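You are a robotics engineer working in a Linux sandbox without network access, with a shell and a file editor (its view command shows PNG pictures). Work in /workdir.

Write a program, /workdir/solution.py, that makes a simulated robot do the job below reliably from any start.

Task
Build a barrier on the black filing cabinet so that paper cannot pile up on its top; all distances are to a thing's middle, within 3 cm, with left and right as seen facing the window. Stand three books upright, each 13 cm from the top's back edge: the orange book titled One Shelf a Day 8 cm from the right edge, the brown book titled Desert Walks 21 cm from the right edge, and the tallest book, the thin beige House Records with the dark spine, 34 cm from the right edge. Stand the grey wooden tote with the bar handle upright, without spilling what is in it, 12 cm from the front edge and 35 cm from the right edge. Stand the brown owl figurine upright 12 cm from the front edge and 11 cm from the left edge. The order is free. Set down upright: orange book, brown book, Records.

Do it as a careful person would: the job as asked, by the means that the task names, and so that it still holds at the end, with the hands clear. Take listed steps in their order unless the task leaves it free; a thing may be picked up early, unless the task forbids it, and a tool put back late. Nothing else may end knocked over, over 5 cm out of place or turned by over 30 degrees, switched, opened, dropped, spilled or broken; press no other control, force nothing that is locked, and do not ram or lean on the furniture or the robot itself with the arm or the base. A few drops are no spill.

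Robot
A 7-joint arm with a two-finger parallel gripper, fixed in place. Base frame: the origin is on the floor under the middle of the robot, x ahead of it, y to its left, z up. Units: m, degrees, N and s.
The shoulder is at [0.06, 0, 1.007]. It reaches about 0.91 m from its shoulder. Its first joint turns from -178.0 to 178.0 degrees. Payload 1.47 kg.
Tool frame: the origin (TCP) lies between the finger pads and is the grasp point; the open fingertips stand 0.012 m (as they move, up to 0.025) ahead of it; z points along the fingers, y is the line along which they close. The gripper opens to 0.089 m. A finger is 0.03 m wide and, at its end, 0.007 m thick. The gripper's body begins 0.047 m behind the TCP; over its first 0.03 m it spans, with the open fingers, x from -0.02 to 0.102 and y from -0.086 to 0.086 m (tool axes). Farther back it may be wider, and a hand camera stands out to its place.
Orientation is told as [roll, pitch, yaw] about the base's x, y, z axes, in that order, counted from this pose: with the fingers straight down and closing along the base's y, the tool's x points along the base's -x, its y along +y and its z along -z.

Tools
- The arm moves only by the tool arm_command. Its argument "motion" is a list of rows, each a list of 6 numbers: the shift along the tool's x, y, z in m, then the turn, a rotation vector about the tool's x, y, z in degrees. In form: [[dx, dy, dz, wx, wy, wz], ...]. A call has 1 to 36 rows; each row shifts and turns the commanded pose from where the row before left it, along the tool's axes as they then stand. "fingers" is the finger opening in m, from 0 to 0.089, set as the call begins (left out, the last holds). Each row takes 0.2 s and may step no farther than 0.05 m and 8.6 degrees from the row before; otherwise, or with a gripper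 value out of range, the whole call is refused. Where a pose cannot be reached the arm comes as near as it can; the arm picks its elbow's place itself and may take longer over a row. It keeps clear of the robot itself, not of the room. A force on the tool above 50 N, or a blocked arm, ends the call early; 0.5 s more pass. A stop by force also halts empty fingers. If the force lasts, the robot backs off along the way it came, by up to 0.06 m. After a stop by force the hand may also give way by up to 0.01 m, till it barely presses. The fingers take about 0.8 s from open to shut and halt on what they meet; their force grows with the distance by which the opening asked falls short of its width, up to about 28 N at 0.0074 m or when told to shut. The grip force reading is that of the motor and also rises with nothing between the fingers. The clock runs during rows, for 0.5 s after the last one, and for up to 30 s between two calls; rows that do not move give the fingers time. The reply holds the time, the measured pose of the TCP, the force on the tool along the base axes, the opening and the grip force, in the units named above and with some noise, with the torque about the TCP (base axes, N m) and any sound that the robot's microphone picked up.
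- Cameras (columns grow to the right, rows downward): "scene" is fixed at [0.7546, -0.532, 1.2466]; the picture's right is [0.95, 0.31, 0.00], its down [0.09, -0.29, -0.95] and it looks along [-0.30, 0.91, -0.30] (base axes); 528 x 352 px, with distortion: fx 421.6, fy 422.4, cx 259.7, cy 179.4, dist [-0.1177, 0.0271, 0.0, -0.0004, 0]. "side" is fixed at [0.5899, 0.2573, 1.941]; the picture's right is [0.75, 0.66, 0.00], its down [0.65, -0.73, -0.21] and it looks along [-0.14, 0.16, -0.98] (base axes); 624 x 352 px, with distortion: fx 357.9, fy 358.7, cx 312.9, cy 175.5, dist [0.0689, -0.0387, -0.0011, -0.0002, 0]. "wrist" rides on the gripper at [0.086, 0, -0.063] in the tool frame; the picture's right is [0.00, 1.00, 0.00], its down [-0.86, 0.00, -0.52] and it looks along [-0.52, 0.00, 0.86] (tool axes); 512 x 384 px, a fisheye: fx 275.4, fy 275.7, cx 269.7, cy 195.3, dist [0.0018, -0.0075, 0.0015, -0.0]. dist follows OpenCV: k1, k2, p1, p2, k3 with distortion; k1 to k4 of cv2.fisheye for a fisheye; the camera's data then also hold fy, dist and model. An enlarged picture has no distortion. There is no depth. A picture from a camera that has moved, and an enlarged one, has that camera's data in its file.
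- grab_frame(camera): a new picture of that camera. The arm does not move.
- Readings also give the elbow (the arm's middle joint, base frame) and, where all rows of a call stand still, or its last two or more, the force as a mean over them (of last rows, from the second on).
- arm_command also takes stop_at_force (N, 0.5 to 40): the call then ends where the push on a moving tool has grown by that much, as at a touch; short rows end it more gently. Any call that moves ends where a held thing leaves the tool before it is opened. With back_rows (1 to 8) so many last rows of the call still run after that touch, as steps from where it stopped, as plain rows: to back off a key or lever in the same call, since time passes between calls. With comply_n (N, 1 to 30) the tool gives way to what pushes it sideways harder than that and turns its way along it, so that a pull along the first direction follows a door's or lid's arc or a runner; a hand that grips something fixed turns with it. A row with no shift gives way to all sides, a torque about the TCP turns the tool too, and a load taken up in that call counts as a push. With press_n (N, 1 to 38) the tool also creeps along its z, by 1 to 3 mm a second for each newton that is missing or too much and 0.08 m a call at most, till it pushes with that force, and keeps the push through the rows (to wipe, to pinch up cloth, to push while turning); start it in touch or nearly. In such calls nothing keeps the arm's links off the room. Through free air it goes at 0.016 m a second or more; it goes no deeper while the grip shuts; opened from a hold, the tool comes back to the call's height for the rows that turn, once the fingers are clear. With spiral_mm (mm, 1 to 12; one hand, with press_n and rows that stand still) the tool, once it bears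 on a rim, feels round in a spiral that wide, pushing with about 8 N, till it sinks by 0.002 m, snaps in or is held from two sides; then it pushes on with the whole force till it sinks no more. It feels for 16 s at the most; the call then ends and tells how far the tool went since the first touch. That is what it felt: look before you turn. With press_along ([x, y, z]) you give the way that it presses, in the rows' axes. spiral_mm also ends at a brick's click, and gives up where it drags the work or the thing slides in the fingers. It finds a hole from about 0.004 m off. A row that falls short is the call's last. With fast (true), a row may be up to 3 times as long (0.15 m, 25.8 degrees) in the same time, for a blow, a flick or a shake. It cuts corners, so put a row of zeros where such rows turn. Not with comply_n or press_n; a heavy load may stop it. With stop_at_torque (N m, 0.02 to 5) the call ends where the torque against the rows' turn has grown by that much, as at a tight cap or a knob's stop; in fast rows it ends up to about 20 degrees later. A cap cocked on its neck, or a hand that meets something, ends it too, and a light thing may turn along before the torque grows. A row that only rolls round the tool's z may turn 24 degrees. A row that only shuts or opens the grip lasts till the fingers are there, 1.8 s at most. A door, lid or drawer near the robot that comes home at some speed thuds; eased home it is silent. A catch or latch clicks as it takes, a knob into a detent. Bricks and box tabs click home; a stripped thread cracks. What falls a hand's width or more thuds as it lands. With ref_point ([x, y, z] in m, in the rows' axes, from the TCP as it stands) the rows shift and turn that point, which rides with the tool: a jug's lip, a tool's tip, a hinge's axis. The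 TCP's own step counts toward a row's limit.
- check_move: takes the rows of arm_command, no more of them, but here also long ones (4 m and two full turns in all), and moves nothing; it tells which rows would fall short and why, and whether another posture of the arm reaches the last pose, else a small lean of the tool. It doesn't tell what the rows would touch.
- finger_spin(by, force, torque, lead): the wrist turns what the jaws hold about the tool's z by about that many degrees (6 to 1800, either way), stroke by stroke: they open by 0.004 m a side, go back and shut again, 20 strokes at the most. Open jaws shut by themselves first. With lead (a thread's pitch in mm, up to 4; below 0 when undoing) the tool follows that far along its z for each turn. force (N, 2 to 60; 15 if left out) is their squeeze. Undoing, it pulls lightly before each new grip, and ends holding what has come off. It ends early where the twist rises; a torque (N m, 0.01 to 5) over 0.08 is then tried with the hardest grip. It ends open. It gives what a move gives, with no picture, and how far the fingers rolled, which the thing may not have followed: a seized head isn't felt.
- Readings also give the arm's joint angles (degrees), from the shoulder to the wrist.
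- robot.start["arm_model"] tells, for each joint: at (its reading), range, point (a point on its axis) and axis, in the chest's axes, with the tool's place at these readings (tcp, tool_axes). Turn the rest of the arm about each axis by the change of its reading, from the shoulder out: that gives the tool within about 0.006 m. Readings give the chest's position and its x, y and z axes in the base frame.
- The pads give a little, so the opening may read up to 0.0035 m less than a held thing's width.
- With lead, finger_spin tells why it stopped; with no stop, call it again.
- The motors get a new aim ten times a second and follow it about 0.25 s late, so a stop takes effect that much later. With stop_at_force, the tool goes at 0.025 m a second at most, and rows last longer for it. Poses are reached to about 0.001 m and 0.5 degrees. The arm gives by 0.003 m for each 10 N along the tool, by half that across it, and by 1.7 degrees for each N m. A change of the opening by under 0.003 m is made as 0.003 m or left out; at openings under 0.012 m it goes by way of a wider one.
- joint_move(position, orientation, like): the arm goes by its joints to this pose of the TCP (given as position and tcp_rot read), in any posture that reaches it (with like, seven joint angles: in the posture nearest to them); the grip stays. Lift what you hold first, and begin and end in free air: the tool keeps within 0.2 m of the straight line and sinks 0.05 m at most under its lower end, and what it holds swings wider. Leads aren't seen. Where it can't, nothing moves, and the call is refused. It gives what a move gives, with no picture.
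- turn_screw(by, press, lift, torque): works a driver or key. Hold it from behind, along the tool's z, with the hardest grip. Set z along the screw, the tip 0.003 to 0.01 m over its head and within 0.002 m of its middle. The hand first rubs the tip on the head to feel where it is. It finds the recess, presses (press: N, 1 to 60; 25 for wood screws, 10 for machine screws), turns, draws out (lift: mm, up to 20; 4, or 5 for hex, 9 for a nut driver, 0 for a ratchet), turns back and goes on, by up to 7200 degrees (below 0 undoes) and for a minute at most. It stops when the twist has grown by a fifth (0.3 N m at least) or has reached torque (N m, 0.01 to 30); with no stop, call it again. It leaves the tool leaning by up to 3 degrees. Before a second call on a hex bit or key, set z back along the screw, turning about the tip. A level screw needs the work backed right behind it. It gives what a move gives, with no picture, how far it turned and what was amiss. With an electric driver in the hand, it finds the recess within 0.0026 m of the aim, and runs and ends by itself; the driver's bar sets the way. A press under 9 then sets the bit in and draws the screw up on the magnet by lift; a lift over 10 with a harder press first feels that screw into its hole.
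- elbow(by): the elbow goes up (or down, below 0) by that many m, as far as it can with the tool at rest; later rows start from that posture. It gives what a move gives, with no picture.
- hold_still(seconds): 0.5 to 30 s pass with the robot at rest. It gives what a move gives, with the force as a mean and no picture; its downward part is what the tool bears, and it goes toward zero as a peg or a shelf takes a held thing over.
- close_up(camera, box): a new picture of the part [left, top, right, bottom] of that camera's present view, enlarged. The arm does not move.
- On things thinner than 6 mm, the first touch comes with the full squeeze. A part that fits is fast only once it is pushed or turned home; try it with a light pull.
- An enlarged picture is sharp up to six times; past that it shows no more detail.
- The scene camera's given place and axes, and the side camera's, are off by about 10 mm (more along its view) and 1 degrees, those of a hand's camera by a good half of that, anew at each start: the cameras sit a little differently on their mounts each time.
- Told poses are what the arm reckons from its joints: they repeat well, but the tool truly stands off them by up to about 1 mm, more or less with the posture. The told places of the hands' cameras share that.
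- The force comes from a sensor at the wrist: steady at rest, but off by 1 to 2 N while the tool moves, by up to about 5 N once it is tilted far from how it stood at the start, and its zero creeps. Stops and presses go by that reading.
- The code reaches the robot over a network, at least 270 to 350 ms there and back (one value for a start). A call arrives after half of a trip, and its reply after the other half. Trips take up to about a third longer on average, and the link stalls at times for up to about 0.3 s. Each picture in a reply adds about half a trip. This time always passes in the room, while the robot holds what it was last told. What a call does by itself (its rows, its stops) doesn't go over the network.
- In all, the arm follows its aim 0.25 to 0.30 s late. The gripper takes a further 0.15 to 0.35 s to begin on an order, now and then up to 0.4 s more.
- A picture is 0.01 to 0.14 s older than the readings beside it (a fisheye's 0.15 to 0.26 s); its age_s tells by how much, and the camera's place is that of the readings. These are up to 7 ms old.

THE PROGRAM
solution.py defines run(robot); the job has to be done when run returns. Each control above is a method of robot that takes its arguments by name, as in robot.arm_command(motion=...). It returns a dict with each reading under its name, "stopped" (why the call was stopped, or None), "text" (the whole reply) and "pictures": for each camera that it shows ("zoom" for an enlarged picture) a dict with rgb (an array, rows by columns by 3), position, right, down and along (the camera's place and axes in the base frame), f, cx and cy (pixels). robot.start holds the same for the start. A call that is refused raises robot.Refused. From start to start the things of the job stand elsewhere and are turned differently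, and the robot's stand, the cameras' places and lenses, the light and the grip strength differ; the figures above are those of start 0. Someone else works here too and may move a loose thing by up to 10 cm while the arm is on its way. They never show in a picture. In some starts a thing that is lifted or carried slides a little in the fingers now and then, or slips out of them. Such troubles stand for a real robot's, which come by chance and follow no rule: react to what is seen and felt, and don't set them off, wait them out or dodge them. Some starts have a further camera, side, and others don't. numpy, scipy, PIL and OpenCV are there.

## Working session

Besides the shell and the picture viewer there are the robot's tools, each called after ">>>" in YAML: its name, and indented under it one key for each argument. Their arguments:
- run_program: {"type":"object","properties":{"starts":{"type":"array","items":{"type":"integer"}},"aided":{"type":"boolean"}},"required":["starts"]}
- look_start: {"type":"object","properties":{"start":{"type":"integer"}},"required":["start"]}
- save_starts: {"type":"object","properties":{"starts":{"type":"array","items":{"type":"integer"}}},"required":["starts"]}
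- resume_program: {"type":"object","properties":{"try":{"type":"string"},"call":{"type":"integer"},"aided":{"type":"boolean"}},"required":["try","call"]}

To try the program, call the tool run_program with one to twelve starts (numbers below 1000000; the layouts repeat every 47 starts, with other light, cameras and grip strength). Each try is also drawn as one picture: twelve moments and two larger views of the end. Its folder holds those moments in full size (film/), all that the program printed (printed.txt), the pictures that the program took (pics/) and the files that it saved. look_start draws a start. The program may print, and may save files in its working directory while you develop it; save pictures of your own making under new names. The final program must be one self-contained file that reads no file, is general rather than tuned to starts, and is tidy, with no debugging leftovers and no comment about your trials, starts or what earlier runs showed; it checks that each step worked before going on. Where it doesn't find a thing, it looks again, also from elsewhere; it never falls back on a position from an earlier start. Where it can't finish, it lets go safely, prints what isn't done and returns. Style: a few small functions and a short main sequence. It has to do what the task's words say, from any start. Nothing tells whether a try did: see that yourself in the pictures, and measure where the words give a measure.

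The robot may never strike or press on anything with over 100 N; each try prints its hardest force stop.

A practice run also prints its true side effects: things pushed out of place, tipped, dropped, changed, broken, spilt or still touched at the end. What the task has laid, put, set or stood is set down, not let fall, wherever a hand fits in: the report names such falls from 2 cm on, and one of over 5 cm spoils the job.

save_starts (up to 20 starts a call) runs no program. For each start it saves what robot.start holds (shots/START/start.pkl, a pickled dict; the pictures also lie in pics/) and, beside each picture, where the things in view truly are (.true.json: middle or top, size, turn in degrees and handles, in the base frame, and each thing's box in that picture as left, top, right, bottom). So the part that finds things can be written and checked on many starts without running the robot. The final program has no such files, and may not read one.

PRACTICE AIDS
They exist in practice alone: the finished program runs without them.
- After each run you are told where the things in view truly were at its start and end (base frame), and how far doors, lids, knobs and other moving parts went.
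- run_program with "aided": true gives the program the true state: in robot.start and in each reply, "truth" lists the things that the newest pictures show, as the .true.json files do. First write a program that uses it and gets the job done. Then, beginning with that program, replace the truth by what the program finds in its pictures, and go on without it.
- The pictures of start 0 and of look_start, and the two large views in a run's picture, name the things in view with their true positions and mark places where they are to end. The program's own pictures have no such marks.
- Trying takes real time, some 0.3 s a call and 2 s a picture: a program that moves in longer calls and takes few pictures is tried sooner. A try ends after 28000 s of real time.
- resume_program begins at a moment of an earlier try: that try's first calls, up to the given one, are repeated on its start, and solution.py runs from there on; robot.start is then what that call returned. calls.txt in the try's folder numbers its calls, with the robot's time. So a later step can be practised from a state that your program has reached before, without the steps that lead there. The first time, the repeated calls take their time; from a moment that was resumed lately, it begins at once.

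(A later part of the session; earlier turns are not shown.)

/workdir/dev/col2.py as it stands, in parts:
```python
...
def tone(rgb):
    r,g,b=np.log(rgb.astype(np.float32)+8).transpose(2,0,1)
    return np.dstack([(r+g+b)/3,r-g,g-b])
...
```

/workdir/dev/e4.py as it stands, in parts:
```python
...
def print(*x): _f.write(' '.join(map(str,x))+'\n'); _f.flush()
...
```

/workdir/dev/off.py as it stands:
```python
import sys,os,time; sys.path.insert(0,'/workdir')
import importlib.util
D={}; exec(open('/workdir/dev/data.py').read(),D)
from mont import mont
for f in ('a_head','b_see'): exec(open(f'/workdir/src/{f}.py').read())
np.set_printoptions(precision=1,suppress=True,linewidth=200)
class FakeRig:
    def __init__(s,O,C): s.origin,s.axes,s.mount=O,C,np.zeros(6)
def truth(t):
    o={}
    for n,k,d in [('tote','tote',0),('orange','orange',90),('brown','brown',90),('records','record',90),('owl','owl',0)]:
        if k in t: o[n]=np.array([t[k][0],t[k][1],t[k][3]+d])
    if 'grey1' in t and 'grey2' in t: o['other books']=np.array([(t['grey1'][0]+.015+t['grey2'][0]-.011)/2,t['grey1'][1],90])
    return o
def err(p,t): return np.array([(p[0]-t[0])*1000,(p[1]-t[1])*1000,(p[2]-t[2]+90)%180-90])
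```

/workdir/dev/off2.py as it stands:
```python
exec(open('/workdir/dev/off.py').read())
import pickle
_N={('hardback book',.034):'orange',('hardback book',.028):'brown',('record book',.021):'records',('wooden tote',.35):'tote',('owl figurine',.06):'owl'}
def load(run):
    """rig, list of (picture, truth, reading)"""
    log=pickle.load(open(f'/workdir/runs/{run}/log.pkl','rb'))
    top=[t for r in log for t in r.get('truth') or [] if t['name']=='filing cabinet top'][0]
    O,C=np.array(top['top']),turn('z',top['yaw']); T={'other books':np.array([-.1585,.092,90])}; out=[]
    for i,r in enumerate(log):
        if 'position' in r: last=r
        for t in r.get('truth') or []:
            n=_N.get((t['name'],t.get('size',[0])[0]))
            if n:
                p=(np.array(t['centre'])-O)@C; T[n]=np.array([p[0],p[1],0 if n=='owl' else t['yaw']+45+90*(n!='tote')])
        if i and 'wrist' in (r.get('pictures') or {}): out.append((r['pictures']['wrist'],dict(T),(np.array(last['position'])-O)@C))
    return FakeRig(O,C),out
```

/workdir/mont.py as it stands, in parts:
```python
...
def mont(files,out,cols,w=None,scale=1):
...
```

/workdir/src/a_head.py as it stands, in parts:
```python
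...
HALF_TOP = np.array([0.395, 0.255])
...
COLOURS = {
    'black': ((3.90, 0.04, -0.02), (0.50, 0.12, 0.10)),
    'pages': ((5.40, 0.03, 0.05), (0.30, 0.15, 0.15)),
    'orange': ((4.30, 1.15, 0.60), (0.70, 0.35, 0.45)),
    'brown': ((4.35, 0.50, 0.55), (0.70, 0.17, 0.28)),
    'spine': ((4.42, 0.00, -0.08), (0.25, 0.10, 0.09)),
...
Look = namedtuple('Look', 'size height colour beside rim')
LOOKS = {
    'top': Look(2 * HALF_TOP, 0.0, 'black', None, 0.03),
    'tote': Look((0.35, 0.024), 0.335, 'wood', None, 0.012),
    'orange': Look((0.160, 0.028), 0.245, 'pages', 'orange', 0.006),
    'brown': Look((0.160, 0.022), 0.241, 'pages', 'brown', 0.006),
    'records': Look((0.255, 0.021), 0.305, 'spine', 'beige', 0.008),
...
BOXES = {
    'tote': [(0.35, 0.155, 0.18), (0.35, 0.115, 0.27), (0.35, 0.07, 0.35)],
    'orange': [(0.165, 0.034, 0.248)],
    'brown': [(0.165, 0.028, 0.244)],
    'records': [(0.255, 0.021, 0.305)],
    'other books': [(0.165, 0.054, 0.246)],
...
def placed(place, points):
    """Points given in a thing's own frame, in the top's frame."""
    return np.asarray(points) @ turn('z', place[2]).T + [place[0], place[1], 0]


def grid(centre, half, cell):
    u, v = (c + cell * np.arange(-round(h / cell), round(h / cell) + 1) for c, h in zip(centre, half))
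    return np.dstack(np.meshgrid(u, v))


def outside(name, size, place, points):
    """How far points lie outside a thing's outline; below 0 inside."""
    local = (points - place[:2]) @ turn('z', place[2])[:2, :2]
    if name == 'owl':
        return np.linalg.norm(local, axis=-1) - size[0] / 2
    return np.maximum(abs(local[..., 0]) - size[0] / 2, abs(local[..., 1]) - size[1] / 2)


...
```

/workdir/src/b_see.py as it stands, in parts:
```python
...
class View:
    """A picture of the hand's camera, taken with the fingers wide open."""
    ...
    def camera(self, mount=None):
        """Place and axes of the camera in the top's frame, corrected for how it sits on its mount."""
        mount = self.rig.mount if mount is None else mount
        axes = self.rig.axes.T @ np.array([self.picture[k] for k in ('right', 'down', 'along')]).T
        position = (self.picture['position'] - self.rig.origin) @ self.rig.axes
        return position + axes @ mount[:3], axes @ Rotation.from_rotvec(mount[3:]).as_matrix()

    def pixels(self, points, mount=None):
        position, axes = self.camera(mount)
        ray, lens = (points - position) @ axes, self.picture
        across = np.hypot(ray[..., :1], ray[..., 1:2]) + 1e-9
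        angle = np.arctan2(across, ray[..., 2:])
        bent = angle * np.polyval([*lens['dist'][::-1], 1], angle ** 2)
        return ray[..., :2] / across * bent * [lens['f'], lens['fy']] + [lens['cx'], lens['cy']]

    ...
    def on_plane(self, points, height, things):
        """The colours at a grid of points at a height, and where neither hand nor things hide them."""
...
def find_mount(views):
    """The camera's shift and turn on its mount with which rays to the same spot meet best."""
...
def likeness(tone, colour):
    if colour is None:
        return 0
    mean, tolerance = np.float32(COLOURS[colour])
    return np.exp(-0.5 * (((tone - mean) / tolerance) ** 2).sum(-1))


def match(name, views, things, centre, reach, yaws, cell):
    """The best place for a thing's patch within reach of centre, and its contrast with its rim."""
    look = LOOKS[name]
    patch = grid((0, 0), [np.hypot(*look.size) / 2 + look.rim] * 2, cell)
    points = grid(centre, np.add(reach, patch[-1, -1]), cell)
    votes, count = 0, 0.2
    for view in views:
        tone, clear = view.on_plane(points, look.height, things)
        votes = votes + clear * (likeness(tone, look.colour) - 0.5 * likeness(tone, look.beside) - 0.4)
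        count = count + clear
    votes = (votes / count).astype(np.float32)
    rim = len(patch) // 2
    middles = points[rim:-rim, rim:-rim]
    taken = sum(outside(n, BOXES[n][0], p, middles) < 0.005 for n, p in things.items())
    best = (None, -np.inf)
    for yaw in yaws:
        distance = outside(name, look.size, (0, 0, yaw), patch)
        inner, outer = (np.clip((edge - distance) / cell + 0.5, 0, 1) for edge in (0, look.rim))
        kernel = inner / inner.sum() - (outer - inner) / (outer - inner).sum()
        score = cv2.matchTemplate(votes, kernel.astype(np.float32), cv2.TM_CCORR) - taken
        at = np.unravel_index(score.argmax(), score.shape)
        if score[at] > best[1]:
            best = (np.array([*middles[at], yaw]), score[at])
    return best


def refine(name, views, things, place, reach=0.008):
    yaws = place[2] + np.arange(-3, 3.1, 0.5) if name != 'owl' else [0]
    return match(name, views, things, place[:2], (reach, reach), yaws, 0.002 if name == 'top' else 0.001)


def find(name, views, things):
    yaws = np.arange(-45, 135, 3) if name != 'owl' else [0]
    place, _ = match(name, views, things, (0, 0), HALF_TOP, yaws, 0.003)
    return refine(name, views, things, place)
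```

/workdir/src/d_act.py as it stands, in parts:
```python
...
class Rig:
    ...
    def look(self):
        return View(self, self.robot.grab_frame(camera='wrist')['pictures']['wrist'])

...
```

View /workdir/v/o.png

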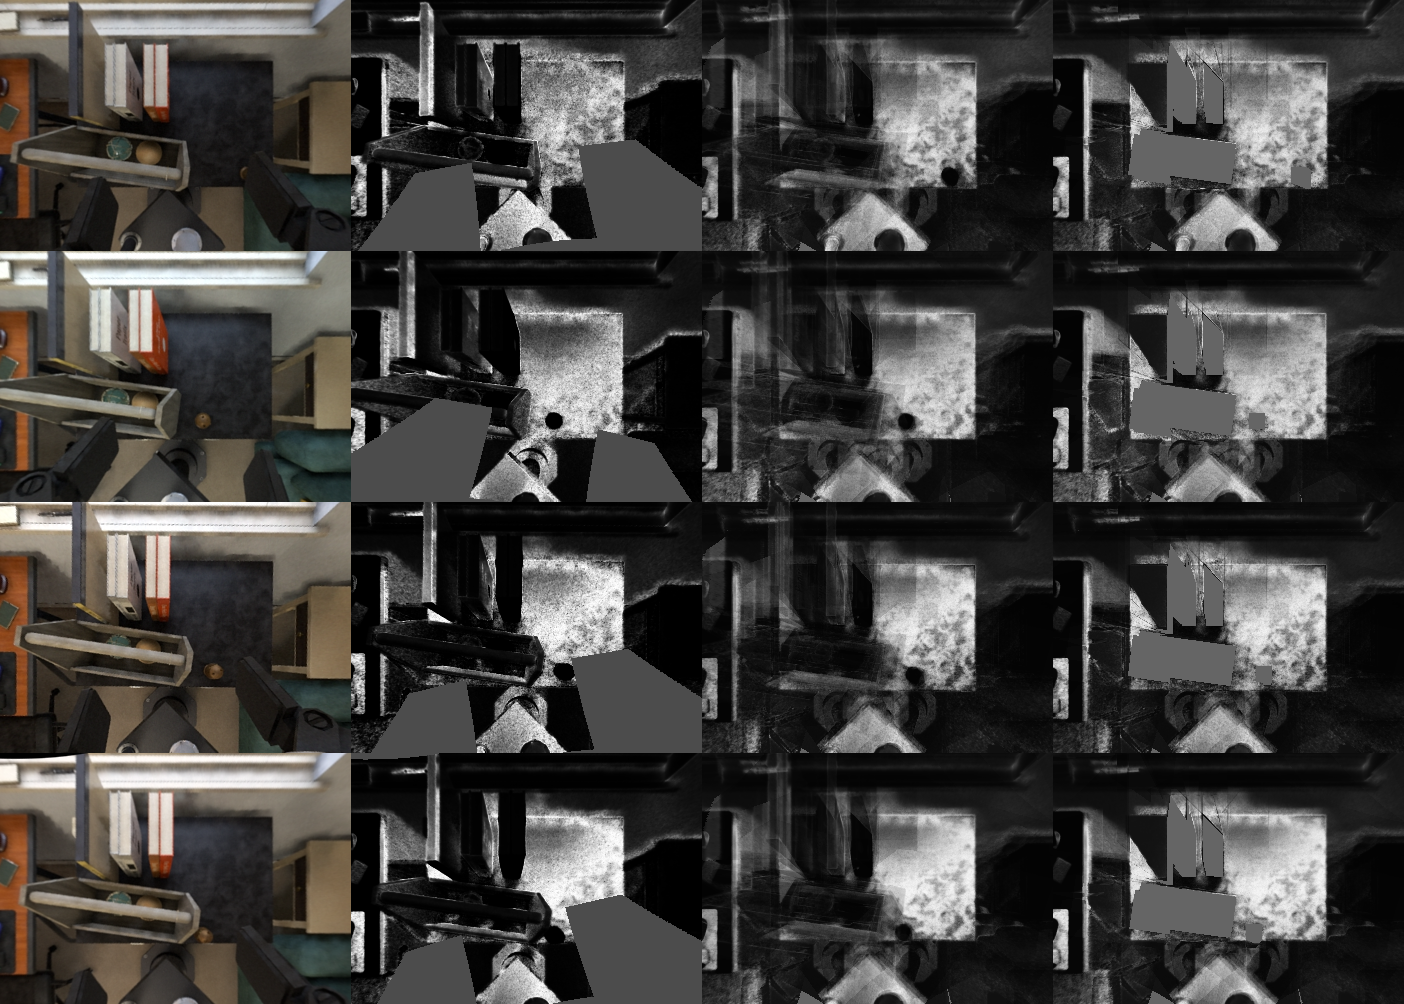

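```bash
cd /workdir && python3 - <<'EOF'
s=open('src/b_see.py').read()
s=s.replace('''        inner, outer = (np.clip((edge - distance) / cell + 0.5, 0, 1) for edge in (0, look.rim))
        kernel = inner / inner.sum() - (outer - inner) / (outer - inner).sum()
''','''        inner, outer = np.diff([np.clip((edge - distance) / cell + 0.5, 0, 1) for edge in edges], axis=0)
        kernel = inner / inner.sum() - outer / outer.sum()
''')
s=s.replace('''    best = (None, -np.inf)
    for yaw in yaws:
        distance''','''    best, edges = (None, -np.inf), (-2.5 * look.rim, 0, look.rim)
    for yaw in yaws:
        distance''')
open('src/b_see.py','w').write(s)
EOF
cat > dev/c4.py <<'EOF'
exec(open('/workdir/dev/off2.py').read())
M=pickle.load(open('/workdir/dev/mounts.pkl','rb'))
R={r:load(r) for r in M}
for rim,black in [(.012,COLOURS['black']),(.006,COLOURS['black']),(.008,((3.7, 0.0, -0.06), (0.55, 0.12, 0.11))),(.008,((3.6, 0.0, -0.06), (0.45, 0.15, 0.13)))]:
  LOOKS['top']=LOOKS['top']._replace(rim=rim); COLOURS['black']=black; print(rim,black)
  for run,(rig,w) in R.items():
    O,C=rig.origin,rig.axes; views=[View(rig,p) for p,_,_ in w]; T=w[-1][1]
    rig.origin,rig.axes,rig.mount=np.array([0,0,.78]),np.eye(3),np.zeros(6); t0=time.time()
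    cam=views[0].camera()[0]; h=np.degrees(np.arctan2(cam[1],cam[0]-.06))
    p,sc=match('top',views[:1],{},cam[:2],(.4,.4),h-90+np.arange(-45,46,2),.008)
    s=f'{run[9:]:3s} top {sc:.2f} {err(p,[O[0],O[1],-45])} {time.time()-t0:.1f}s'
    rig.origin,rig.axes=O,C; rig.mount=M[run]
    for th in ({},T):
        p,sc=refine('top',views,th,np.zeros(3),.04); s+=f'   fine {sc:.2f} {err(p,[0,0,0])}'
    print(s)
EOF
python3 dev/c4.py
```

```text
0.012 ((3.9, 0.04, -0.02), (0.5, 0.12, 0.1))
1   top 0.10 [-128.8  138.2    1.6] 0.1s   fine 0.15 [2. 4. 0.]   fine 0.20 [ 2.  30.  -0.5]
3   top 0.14 [-0.8  6.7 -0.2] 0.3s   fine 0.20 [-2.  -2.   0.5]   fine 0.24 [-2.  0.  0.]
7   top 0.15 [ 2.3 17.2 -0.5] 0.1s   fine 0.20 [-2.   2.   0.5]   fine 0.24 [-2.  4.  0.]
11  top 0.15 [-5.6 11.1 -0.6] 0.1s   fine 0.20 [-2.   0.   0.5]   fine 0.25 [ 0. -2.  1.]
19  top 0.12 [19.3 31.2 -7.4] 0.1s   fine 0.20 [-2.  0.  0.]   fine 0.23 [-2.  2.  0.]
23  top 0.10 [ 304.1 -231.7    7.9] 0.1s   fine 0.19 [-4.   0.   0.5]   fine 0.24 [-4.  2.  0.]
25  top 0.13 [6.1 8.9 1.9] 0.1s   fine 0.22 [-2.  6.  0.]   fine 0.27 [-2.  6.  0.]
28  top 0.12 [19.   0.8  1.4] 0.1s   fine 0.25 [-6.  2.  0.]   fine 0.30 [-4.  4.  0.]
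33  top 0.14 [2.9 4.5 1.2] 0.1s   fine 0.22 [-2.  2.  0.]   fine 0.26 [-2.  2.  0.]
36  top 0.12 [-7.2 20.5 -7.1] 0.1s   fine 0.17 [-2.  2.  0.]   fine 0.20 [-2.  30.  -0.5]
0.006 ((3.9, 0.04, -0.02), (0.5, 0.12, 0.1))
1   top 0.11 [135.2 138.2  -0.4] 0.1s   fine 0.13 [2. 6. 0.]   fine 0.16 [2. 8. 0.]
3   top 0.11 [-0.8  6.7 -0.2] 0.1s   fine 0.16 [-2.  0.  0.]   fine 0.19 [-2.  0.  0.]
7   top 0.11 [ 2.3  9.2 -0.5] 0.1s   fine 0.17 [-2.  4.  0.]   fine 0.21 [-2.  4.  0.]
11  top 0.11 [-5.6 11.1 -0.6] 0.1s   fine 0.16 [-2.  2.  0.]   fine 0.19 [0.  0.  0.5]
19  top 0.09 [11.3 15.2  0.6] 0.2s   fine 0.15 [-2.  2.  0.]   fine 0.19 [-2.   4.  -0.5]
23  top 0.08 [-127.9  144.3   -0.1] 0.1s   fine 0.16 [-4.  0.  0.]   fine 0.20 [-4.  2.  0.]
25  top 0.10 [-1.9  0.9 -0.1] 0.1s   fine 0.18 [-2.  6.  0.]   fine 0.22 [-2.  6.  0.]
28  top 0.10 [19.   0.8  1.4] 0.2s   fine 0.20 [-6.  2.  0.]   fine 0.25 [-4.  4.  0.]
33  top 0.11 [2.9 4.5 1.2] 0.1s   fine 0.19 [-2.  2.  0.]   fine 0.24 [-2.  2.  0.]
36  top 0.08 [ -7.2 268.5   0.9] 0.2s   fine 0.13 [-2.  4.  0.]   fine 0.16 [-2.  8.  0.]
0.008 ((3.7, 0.0, -0.06), (0.55, 0.12, 0.11))
1   top 0.12 [-120.8  138.2   -0.4] 0.2s   fine 0.19 [0. 2. 0.]   fine 0.25 [0. 4. 0.]
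3   top 0.14 [-0.8  6.7 -0.2] 0.1s   fine 0.18 [-4. -2.  0.]   fine 0.23 [-2. -2.  0.]
7   top 0.18 [-5.7  9.2 -0.5] 0.2s   fine 0.24 [-4.  2.  0.]   fine 0.30 [-2.  2.  0.]
11  top 0.14 [-5.6 11.1 -0.6] 0.1s   fine 0.18 [-2.  0.  0.]   fine 0.23 [ 0.  -2.   0.5]
19  top 0.11 [ 3.3 15.2 -1.4] 0.1s   fine 0.19 [-2. -2.  0.]   fine 0.24 [-2. -2.  0.]
23  top 0.12 [ 272.1 -247.7    1.9] 0.1s   fine 0.21 [-6. -2.  0.]   fine 0.28 [-4.  0.  0.]
25  top 0.13 [-9.9  0.9 -0.1] 0.1s   fine 0.20 [-4.  4.  0.]   fine 0.26 [-2.  4.  0.]
28  top 0.12 [11.   0.8  1.4] 0.1s   fine 0.22 [-6.  0.  0.]   fine 0.28 [-4.  0.  0.]
33  top 0.18 [ 2.9 12.5 -0.8] 0.1s   fine 0.24 [-2.  0.  0.]   fine 0.30 [-2.  0.  0.]
36  top 0.09 [-7.2 20.5 -7.1] 0.1s   fine 0.18 [-4.  0.  0.]   fine 0.23 [-2.  -2.   0.5]
0.008 ((3.6, 0.0, -0.06), (0.45, 0.15, 0.13))
1   top 0.13 [ 7.2 10.2 -0.4] 0.1s   fine 0.21 [0. 2. 0.]   fine 0.28 [0. 2. 0.]
3   top 0.15 [-0.8  6.7 -0.2] 0.1s   fine 0.20 [-4. -2.  0.]   fine 0.25 [-2. -2.  0.]
7   top 0.19 [-5.7  9.2 -0.5] 0.1s   fine 0.26 [-4.  2.  0.]   fine 0.33 [-2.  2.  0.]
11  top 0.16 [-5.6 11.1 -0.6] 0.1s   fine 0.21 [-2.  0.  0.]   fine 0.26 [0. 0. 0.]
19  top 0.14 [11.3 15.2 -1.4] 0.1s   fine 0.21 [-2. -2.  0.]   fine 0.27 [-2.   0.  -0.5]
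23  top 0.13 [ 8.1  8.3 -0.1] 0.2s   fine 0.23 [-6.  0.  0.]   fine 0.30 [-4.  0.  0.]
25  top 0.14 [-9.9  0.9 -0.1] 0.1s   fine 0.22 [-4.  4.  0.]   fine 0.29 [-2.  4.  0.]
28  top 0.14 [11.   0.8  1.4] 0.1s   fine 0.24 [-6.  0.  0.]   fine 0.30 [-4.  2.  0.]
33  top 0.20 [ 2.9 12.5 -0.8] 0.1s   fine 0.25 [-2.  0.  0.]   fine 0.32 [-2.  0.  0.]
36  top 0.10 [-15.2   4.5  -1.1] 0.1s   fine 0.21 [-2.  2.  0.]   fine 0.26 [-2.  2.  0.]
```

```bash
cd /workdir && cat > dev/c5.py <<'EOF'
exec(open('/workdir/dev/off2.py').read())
np.set_printoptions(precision=2)
M=pickle.load(open('/workdir/dev/mounts.pkl','rb'))
G=grid((0,0),(.45,.31),.003); d=outside('top',2*HALF_TOP,np.zeros(3),G)
wedge=(G[...,0]<-.23)&(G[...,1]>-.04)
Z={'in':(d<-.006)&~wedge,'back':(G[...,1]>.26)&(G[...,1]<.28)&(G[...,0]>0),'right':(G[...,0]>.4)&(G[...,0]<.42),'front':(G[...,1]<-.26)&(G[...,1]>-.28),'left':(G[...,0]<-.4)&(G[...,0]>-.42),'wedge':(G[...,0]<-.27)&(G[...,0]>-.31)&(G[...,1]>.12)&(G[...,1]<.21)}
A={k:[] for k in Z}
for run in M:
    rig,w=load(run); rig.mount=M[run]; T=w[-1][1]
    for p,_,_ in w:
        t,c=View(rig,p).on_plane(G,0,T); c=cv2.erode(c,np.ones((7,7)))
        for k in Z: A[k].append(t[(c>0)&Z[k]])
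for k in A:
    a=np.concatenate(A[k]); A[k]=a; print(k,len(a)); print(np.percentile(a,[1,5,25,50,75,95,99],axis=0).T)
ims=[]
for (i,j,r) in ((0,2,[(2.5,5.5),(-.4,.6)]),(0,1,[(2.5,5.5),(-.4,.6)]),(1,2,[(-.4,.6),(-.4,.6)])):
    H=[np.histogram2d(A[k][:,j],A[k][:,i],100,r[::-1])[0] for k in ('in','back','right')]
    ims.append(cv2.resize(np.uint8(np.dstack([255*(h/h.max())**.4 for h in H]))[::-1],(400,400),interpolation=0))
mont(ims,'/workdir/v/o.png',3)
EOF
python3 dev/c5.py
```

```text
in 1087360
[[ 2.73  3.3   3.58  3.75  3.94  4.23  4.37]
 [-0.08 -0.06 -0.02  0.02  0.05  0.09  0.14]
 [-0.14 -0.12 -0.08 -0.03  0.    0.07  0.13]]
back 56859
[[ 3.72  3.86  4.1   4.31  4.55  4.82  4.92]
 [-0.01  0.    0.03  0.05  0.06  0.08  0.1 ]
 [ 0.04  0.06  0.08  0.09  0.1   0.12  0.13]]
right 57191
[[ 3.23  3.54  4.    4.28  4.63  4.86  4.94]
 [-0.34 -0.27  0.03  0.06  0.11  0.16  0.18]
 [-0.02  0.04  0.09  0.11  0.2   0.29  0.34]]
front 68807
[[ 2.4   2.9   3.82  4.17  4.46  4.65  4.74]
 [-0.36 -0.26  0.04  0.11  0.14  0.17  0.18]
 [-0.02  0.02  0.09  0.18  0.21  0.24  0.26]]
left 18282
[[ 2.86  3.4   3.98  4.25  4.76  4.97  5.04]
 [-0.01  0.03  0.06  0.1   0.14  0.18  0.21]
 [ 0.06  0.07  0.1   0.15  0.19  0.23  0.29]]
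wedge 3770
[[4.87 4.94 5.03 5.11 5.18 5.26 5.3 ]
 [0.01 0.02 0.04 0.06 0.07 0.08 0.09]
 [0.1  0.11 0.13 0.14 0.15 0.17 0.18]]
```

View /workdir/v/o.png

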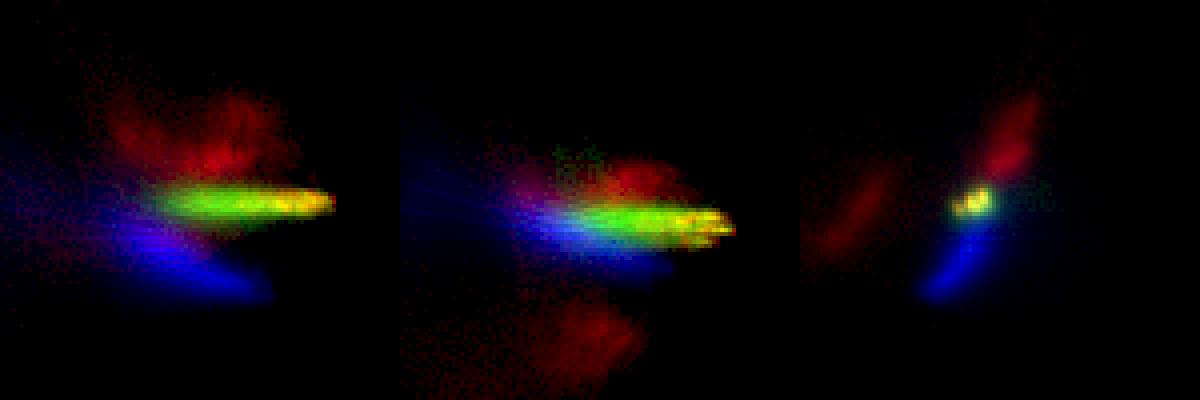

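```bash
cd /workdir && cat > dev/c6.py <<'EOF'
exec(open('/workdir/dev/off2.py').read())
M=pickle.load(open('/workdir/dev/mounts.pkl','rb')); ims=[]
for run in list(M)[3:5]:
    rig,w=load(run); rig.mount=M[run]; T=w[-1][1]
    G=grid((0,0),(.22,.05),.001); P=placed(T['tote'],np.dstack([G,0*G[...,0]]))[...,:2]
    V=0;N=.2
    for p,_,_ in w[1:5]:
        v=View(rig,p)
        px=v.pixels(np.dstack([P,np.full(P.shape[:2],.335)])).astype(np.float32)
        im=cv2.remap(p['rgb'],px,None,cv2.INTER_LINEAR)[::-1,:,::-1].copy()
        for x in (45,220,395): cv2.line(im,(x,0),(x,10),(0,0,255))
        ims.append(im)
        t=cv2.remap(v.tone,px,None,cv2.INTER_LINEAR); c=t[...,3]>.99; V=V+c*(likeness(t[...,:3],'wood')-.4); N=N+c
    ims.append(cv2.cvtColor(np.uint8(255*(V/N+.4))[::-1],cv2.COLOR_GRAY2BGR))
ims=[ims[i+5*j] for i in range(5) for j in range(2)]
mont(ims,'/workdir/v/o.png',2,scale=1.5)
EOF
python3 dev/c6.py
```

```text
(no output)
```

View /workdir/v/o.png

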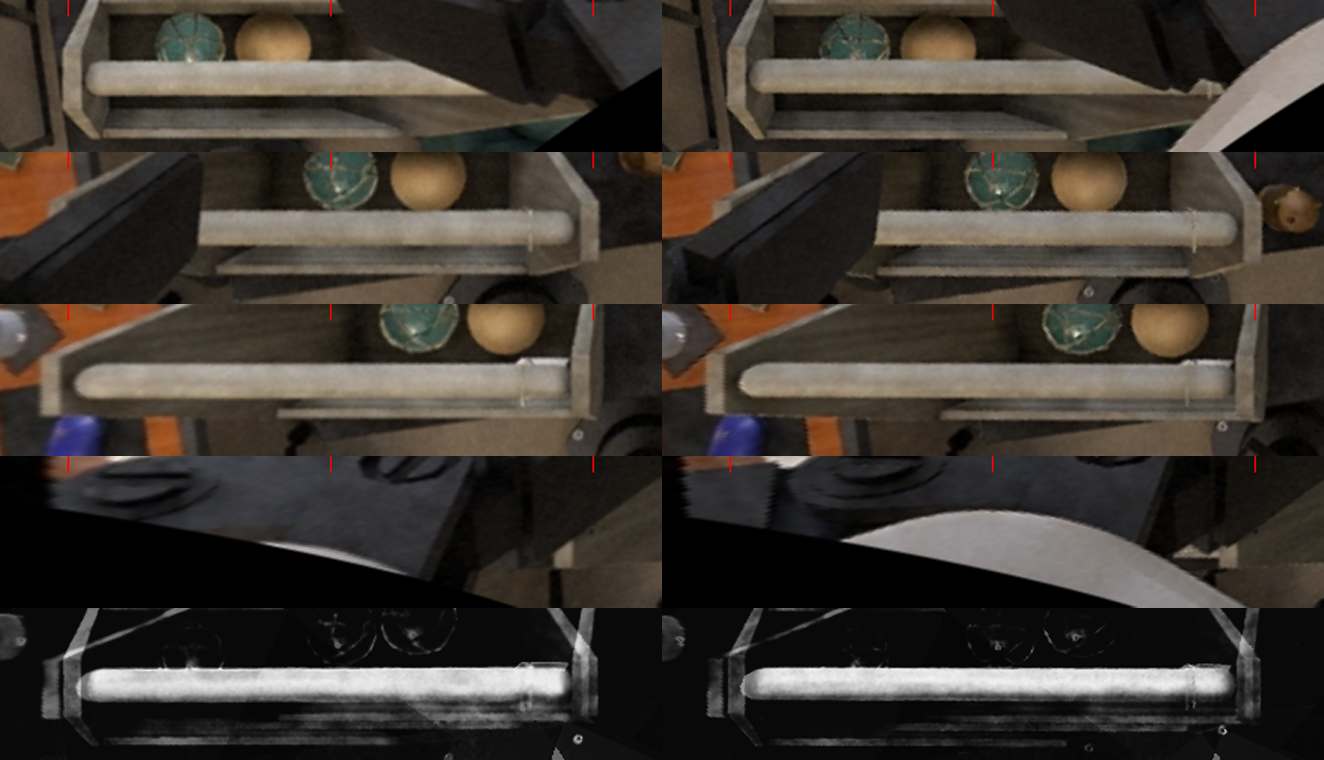

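```bash
cd /workdir && python3 - <<'EOF'
s=open('src/a_head.py').read()
s=s.replace("'black': ((3.90, 0.04, -0.02), (0.50, 0.12, 0.10))","'black': ((3.60, 0.00, -0.06), (0.45, 0.15, 0.13))")
s=s.replace("'black', None, 0.03)","'black', None, 0.008)").replace("Look((0.35, 0.024)","Look((0.32, 0.023)")
open('src/a_head.py','w').write(s)
EOF
cat > dev/c7.py <<'EOF'
exec(open('/workdir/dev/off2.py').read())
M=pickle.load(open('/workdir/dev/mounts.pkl','rb'))
def test(tag,views,T):
    things={}; s=f'{tag:6s}'
    for n in ('tote','records','orange','brown','other books','owl'):
        p,sc=find(n,views,things)
        BOXES['x']=[(.5 if n!='owl' else .1,.03 if n!='owl' else .1,0)]
        q,sc2=match(n,views,{**things,'x':T[n]},(0,0),HALF_TOP,np.arange(-45,135,3) if n!='owl' else [0],.003)
        things[n]=p
        s+=f' {n[:3]} {sc:.2f}/{sc2:.2f} {str(err(p,T[n]).round().astype(int)):11s}'
    print(s,flush=True)
for run in M:
    rig,w=load(run); rig.mount=M[run]
    test(run[9:],[View(rig,p) for p,_,_ in w[1:5]],w[4][1])
rig,w=load('009_start13'); rig.mount=find_mount([View(rig,p) for p,_,_ in w[:6]]); print(rig.mount*1000)
for i in range(len(w)):
    if abs(w[i][2]-[.22,-.13,.52]).max()<.01: test(str(i),[View(rig,p) for p,_,_ in w[i-3:i+1]],w[i][1])
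EOF
python3 dev/c7.py
```

```text
1      tot 0.56/0.21 [-6  1  0]  rec 0.67/0.17 [2 2 0]     ora 0.78/0.54 [1 2 0]     bro 0.73/0.40 [0 1 0]     oth 0.59/0.39 [2 0 0]     owl 0.44/0.28 [1 0 0]    
3      tot 0.58/0.22 [-6 -1  0]  rec 0.70/0.19 [ 1 -1  0]  ora 0.80/0.57 [ 0 -1  0]  bro 0.76/0.43 [-1 -3  0]  oth 0.62/0.42 [-1 -3  0]  owl 0.44/0.27 [-4  0  0] 
7      tot 0.58/0.28 [-7  2  0]  rec 0.52/0.15 [1 1 0]     ora 0.82/0.60 [0 1 0]     bro 0.77/0.43 [0 1 0]     oth 0.58/0.36 [-1  0  0]  owl 0.52/0.27 [-2  0  0] 
11     tot 0.58/0.25 [-4  0  0]  rec 0.66/0.18 [0 1 0]     ora 0.84/0.64 [-1  1  0]  bro 0.80/0.45 [-1  0  0]  oth 0.62/0.41 [-1  0  0]  owl 0.51/0.26 [-4  0  0] 
19     tot 0.59/0.25 [-7  1  0]  rec 0.70/0.18 [1 2 0]     ora 0.85/0.61 [0 1 0]     bro 0.84/0.45 [0 1 0]     oth 0.63/0.43 [1 0 0]     owl 0.46/0.27 [-1 -1  0] 
23     tot 0.61/0.28 [-9  0  0]  rec 0.61/0.16 [-1  0  0]  ora 0.89/0.61 [-2 -1  0]  bro 0.86/0.43 [-2 -1  0]  oth 0.65/0.41 [-3 -2  0]  owl 0.52/0.27 [-2  0  0] 
25     tot 0.58/0.27 [-3  3  0]  rec 0.60/0.19 [1 3 0]     ora 0.83/0.62 [-1  3  0]  bro 0.81/0.43 [-1  2  0]  oth 0.59/0.37 [-1  2  0]  owl 0.44/0.25 [-2  3  0] 
28     tot 0.57/0.28 [-8  2  0]  rec 0.52/0.17 [1 1 0]     ora 0.81/0.61 [ 0 -1  0]  bro 0.81/0.42 [-1 -1  0]  oth 0.59/0.37 [-2 -1  1]  owl 0.58/0.27 [-1  0  0] 
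33     tot 0.51/0.28 [-6  2  0]  rec 0.44/0.16 [1 2 0]     ora 0.81/0.60 [2 0 0]     bro 0.79/0.42 [1 0 0]     oth 0.56/0.36 [-1  0  0]  owl 0.54/0.25 [-2 -2  0] 
36     tot 0.60/0.19 [-8  3  0]  rec 0.71/0.16 [1 3 0]     ora 0.82/0.58 [1 2 0]     bro 0.77/0.43 [0 1 0]     oth 0.62/0.45 [-1  2  0]  owl 0.55/0.28 [-2  1  0] 
[ 0.4 -1.7  3.7  1.   2.  -0.9]
4      tot 0.59/0.26 [-1 -2  0]  rec 0.51/0.18 [1 4 0]     ora 0.47/0.45 [-1  5  0]  bro 0.42/0.26 [-2  4  0]  oth 0.42/0.42 [-5  4  0]  owl 0.42/0.28 [-7 -3  0] 
9      tot 0.56/0.26 [-3 -1  0]  rec 0.50/0.17 [2 4 0]     ora 0.46/0.44 [-1  5  0]  bro 0.40/0.25 [-2  5  0]  oth 0.41/0.41 [ 98 121 -90] owl 0.50/0.19 [ 0 -1  0] 
14     tot 0.56/0.27 [-3 -1  0]  rec 0.50/0.17 [2 3 0]     ora 0.47/0.45 [-1  5  0]  bro 0.41/0.25 [-2  4  0]  oth 0.40/0.39 [-6  4  2]  owl 0.45/0.27 [-2  0  0] 
19     tot 0.61/0.26 [6 1 0]     rec 0.49/0.18 [-1  3 -2]  ora 0.47/0.45 [-1  5  0]  bro 0.42/0.25 [-2  5  0]  oth 0.41/0.41 [146 121 -90] owl 0.39/0.22 [ 4 -6  0] 
24     tot 0.35/0.27 [-15  -2   0] rec 0.53/0.18 [2 4 0]     ora 0.51/0.48 [-34   5   0] bro 0.30/0.30 [36  4 -1]  oth 0.40/0.39 [144 121 -90] owl 0.38/0.15 [ 6 -7  0] 
29     tot 0.35/0.26 [-15   0   0] rec 0.52/0.18 [-1  4 -2]  ora 0.48/0.46 [0 5 0]     bro 0.47/0.25 [-2  4  0]  oth 0.46/0.46 [148 121 -90] owl 0.44/0.15 [-14  -6   0]
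34     tot 0.33/0.27 [-15   0   0] rec 0.45/0.18 [-2  4 -2]  ora 0.49/0.46 [-35   5   0] bro 0.30/0.30 [36  4  0]  oth 0.42/0.42 [144 122 -90] owl 0.37/0.20 [ 2 -1  0] 
39     tot 0.34/0.27 [-14  -2   0] rec 0.48/0.18 [2 4 0]     ora 0.49/0.46 [-35   5   0] bro 0.29/0.29 [36  4  0]  oth 0.43/0.42 [150 122 -90] owl 0.39/0.15 [ 1 -1  0] 
44     tot 0.33/0.23 [-16  -3   0] rec 0.52/0.17 [2 5 0]     ora 0.47/0.45 [-35   5   0] bro 0.29/0.28 [36  5  0]  oth 0.42/0.41 [ 34 121  90] owl 0.38/0.15 [-3 -2  0] 
49     tot 0.36/0.26 [-15  -1   0] rec 0.53/0.18 [-1  4 -2]  ora 0.50/0.47 [-34   5   0] bro 0.31/0.31 [36  5  0]  oth 0.44/0.44 [140 121 -90] owl 0.41/0.16 [ 0 -2  0] 
54     tot 0.34/0.28 [-15  -2   0] rec 0.51/0.18 [2 4 0]     ora 0.51/0.48 [-35   5   0] bro 0.30/0.30 [36  4  0]  oth 0.42/0.42 [112 121 -90] owl 0.39/0.15 [ 1 -1  0] 
59     tot 0.57/0.26 [7 0 0]     rec 0.49/0.17 [-2  4 -2]  ora 0.47/0.44 [0 5 0]     bro 0.42/0.24 [-2  5  0]  oth 0.41/0.41 [144 121 -90] owl 0.40/0.20 [ 1 -1  0] 
64     tot 0.54/0.28 [ 7 -2  0]  rec 0.49/0.18 [2 3 0]     ora 0.47/0.45 [-34   6   0] bro 0.28/0.28 [36  6  0]  oth 0.44/0.43 [118 122 -90] owl 0.40/0.14 [ 2 -1  0] 
69     tot 0.55/0.26 [ 7 -2  0]  rec 0.45/0.18 [2 4 0]     ora 0.58/0.58 [-142    3    8] bro 0.29/0.28 [146   7 -10] oth 0.39/0.39 [146 121 -90] owl 0.38/0.17 [ 3 -1  0] 
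74     tot 0.54/0.26 [ 7 -2  0]  rec 0.49/0.18 [1 4 0]     ora 0.60/0.59 [-373  -16   -2] bro 0.43/0.42 [382  26   3] oth 0.41/0.41 [ 55 121  90] owl 0.39/0.22 [ 2 -2  0] 
79     tot 0.55/0.26 [ 2 -3  0]  rec 0.51/0.18 [-1  4 -2]  ora 0.56/0.56 [-130    1    0] bro 0.43/0.43 [141   5   3] oth 0.42/0.42 [ 37 121  90] owl 0.40/0.20 [-22  -4   0]
84     tot 0.55/0.27 [ 7 -2  0]  rec 0.50/0.18 [-3  3 -2]  ora 0.58/0.57 [-130    0    0] bro 0.43/0.42 [141   6   3] oth 0.41/0.41 [132 121 -90] owl 0.44/0.24 [ 2 -1  0] 
89     tot 0.54/0.26 [ 7 -2  0]  rec 0.52/0.18 [1 4 0]     ora 0.58/0.57 [-130   -1    0] bro 0.43/0.42 [141   5   3] oth 0.42/0.42 [107 122 -88] owl 0.44/0.20 [ 2 -1  0] 
94     tot 0.62/0.29 [ 2 -2  0]  rec 0.53/0.18 [1 4 0]     ora 0.58/0.58 [-130    1    0] bro 0.44/0.43 [141   6   3] oth 0.39/0.38 [106 122 -88] owl 0.49/0.20 [ 1 -3  0] 
```

```bash
cd /workdir && cat > dev/c8.py <<'EOF'
exec(open('/workdir/dev/off2.py').read())
np.set_printoptions(precision=2)
M=pickle.load(open('/workdir/dev/mounts.pkl','rb')); ims=[]
sets=[]
for run in list(M)[::2]:
    rig,w=load(run); rig.mount=M[run]; sets.append((run,[View(rig,p) for p,_,_ in w[1:5]],w[4][1]))
rig,w=load('009_start13'); rig.mount=find_mount([View(rig,p) for p,_,_ in w[:6]])
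for i in (4,24,94): sets.append((str(i),[View(rig,p) for p,_,_ in w[i-3:i+1]],w[i][1]))
for tag,views,T in sets:
    s=f'{tag:12s}'
    for n in ('orange','brown','records','tote'):
        G=grid((0,0),(.05,.005),.001); P=placed(T[n],np.dstack([G,0*G[...,0]]))[...,:2]; a=[]
        for v in views:
            px=v.pixels(np.dstack([P,np.full(P.shape[:2],LOOKS[n].height)])).astype(np.float32)
            t=cv2.remap(v.tone,px,None,cv2.INTER_LINEAR); a.append(t[t[...,3]>.99][:,:3])
        s+=f' {n[:3]} {np.median(np.concatenate(a),0)}'
    print(s, [round(float(np.percentile(v.tone[...,0],99)),2) for v in views])
    for n in ('orange','brown'):
      G=grid((0,0),(.1,.04),.001); P=placed(T[n],np.dstack([G,0*G[...,0]]))[...,:2]
      for v in views:
        px=v.pixels(np.dstack([P,np.full(P.shape[:2],.243)])).astype(np.float32)
        ims.append(cv2.remap(v.picture['rgb'],px,None,cv2.INTER_LINEAR)[::-1,:,::-1].copy())
mont(ims,'/workdir/v/o.png',8)
EOF
python3 dev/c8.py
```

```text
010_start1   ora [5.28 0.03 0.04] bro [5.26 0.04 0.05] rec [ 4.35 -0.01 -0.11] tot [4.9  0.05 0.08] [5.41, 5.47, 5.46, 5.52]
010_start7   ora [ 5.39 -0.01  0.04] bro [ 5.33 -0.    0.04] rec [ 4.46 -0.05 -0.11] tot [4.99 0.01 0.07] [5.49, 5.57, 5.48, 5.57]
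010_start19  ora [5.32 0.05 0.06] bro [5.28 0.06 0.07] rec [ 4.41  0.01 -0.09] tot [4.97 0.06 0.09] [5.54, 5.55, 5.51, 5.49]
010_start25  ora [5.43 0.04 0.05] bro [5.4  0.05 0.05] rec [ 4.53 -0.   -0.1 ] tot [5.03 0.07 0.09] [5.54, 5.57, 5.46, 5.57]
010_start33  ora [5.47 0.01 0.02] bro [5.43 0.02 0.03] rec [ 4.56 -0.03 -0.12] tot [5.1  0.04 0.07] [5.54, 5.57, 5.57, 5.56]
4            ora [5.39 0.04 0.06] bro [5.33 0.05 0.06] rec [ 4.47  0.   -0.09] tot [5.05 0.05 0.06] [5.52, 5.54, 5.54, 5.56]
24           ora [5.42 0.04 0.06] bro [5.34 0.05 0.06] rec [ 4.47  0.   -0.09] tot [4.91 0.08 0.13] [5.5, 5.56, 5.57, 5.57]
94           ora [5.36 0.05 0.06] bro [5.4  0.04 0.06] rec [ 4.49 -0.01 -0.1 ] tot [5.08 0.04 0.06] [5.57, 5.56, 5.55, 5.57]
```

View /workdir/v/o.png

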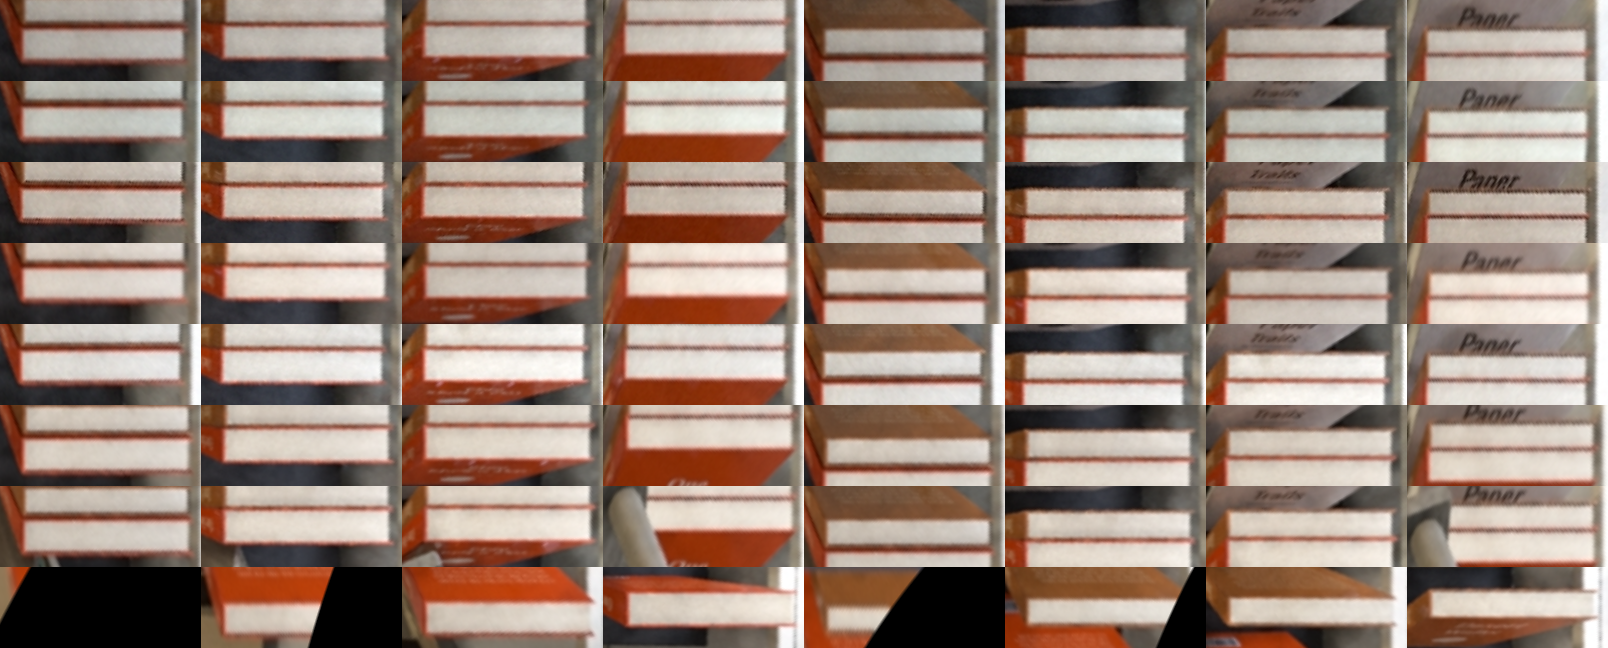

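```bash
cd /workdir && cat > dev/c9.py <<'EOF'
exec(open('/workdir/dev/off2.py').read())
rig,w=load('009_start13'); V=[View(rig,p) for p,_,_ in w[:30]]
for idx in ([0,1,2,3,4],[0,1,2,3,4,5],[1,2,3,4],[6,7,8,9],[0,1,2,3,4,10],[0,1,2,3,4,15,20],[21,22,23,24,25,0]):
    m=find_mount([V[i] for i in idx]); rig.mount=m; print(idx,m[:3]*1000,np.degrees(m[3:])*10, '%.2f'%refine('orange',V[1:5],{},w[4][1]['orange'])[1]); rig.mount=np.zeros(6)
print([(p['age_s']) for p,_,_ in w[:12]])
for p,_,t in w[:6]: print(np.array(p['position'])*1000,t*1000)
EOF
python3 dev/c9.py
```

```text
[0, 1, 2, 3, 4] [ 0.4 -2.4  3. ] [ 0.4  1.1 -0.5] 0.45
[0, 1, 2, 3, 4, 5] [ 0.4 -1.7  3.7] [ 0.6  1.2 -0.5] 0.47
[1, 2, 3, 4] [0.5 0.5 0. ] [-0.3  1.1 -1.1] 0.37
[6, 7, 8, 9] [ 0.4 -1.7 -0.3] [-0.8  0.4 -1.9] 0.37
[0, 1, 2, 3, 4, 10] [ 0.4 -2.5  3.8] [ 0.4  1.2 -0.6] 0.48
[0, 1, 2, 3, 4, 15, 20] [ 0.5 -0.4 10.4] [ 1.3  1.1 -0.6] 0.69
[21, 22, 23, 24, 25, 0] [ 1.  -2.6  5.1] [ 1.1  0.1 -2. ] 0.53
[0.193, 0.192, 0.203, 0.197, 0.193, 0.209, 0.211, 0.19, 0.201, 0.203, 0.207, 0.207]
[ 471.2  -33.3 1461. ] [ 287.5 -301.4  579.9]
[ 184.9  524.8 1398.1] [-258.8 -119.4  520.1]
[ 340.1  373.8 1428.2] [ -89.8 -120.5  550.2]
[ 417.   298.5 1428.1] [  59.8 -120.   550. ]
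[ 553.3  141.5 1398.3] [ 220.5 -130.2  520.5]
[742.2  40.7 990. ] [364.9 -36.3 147.1]
```

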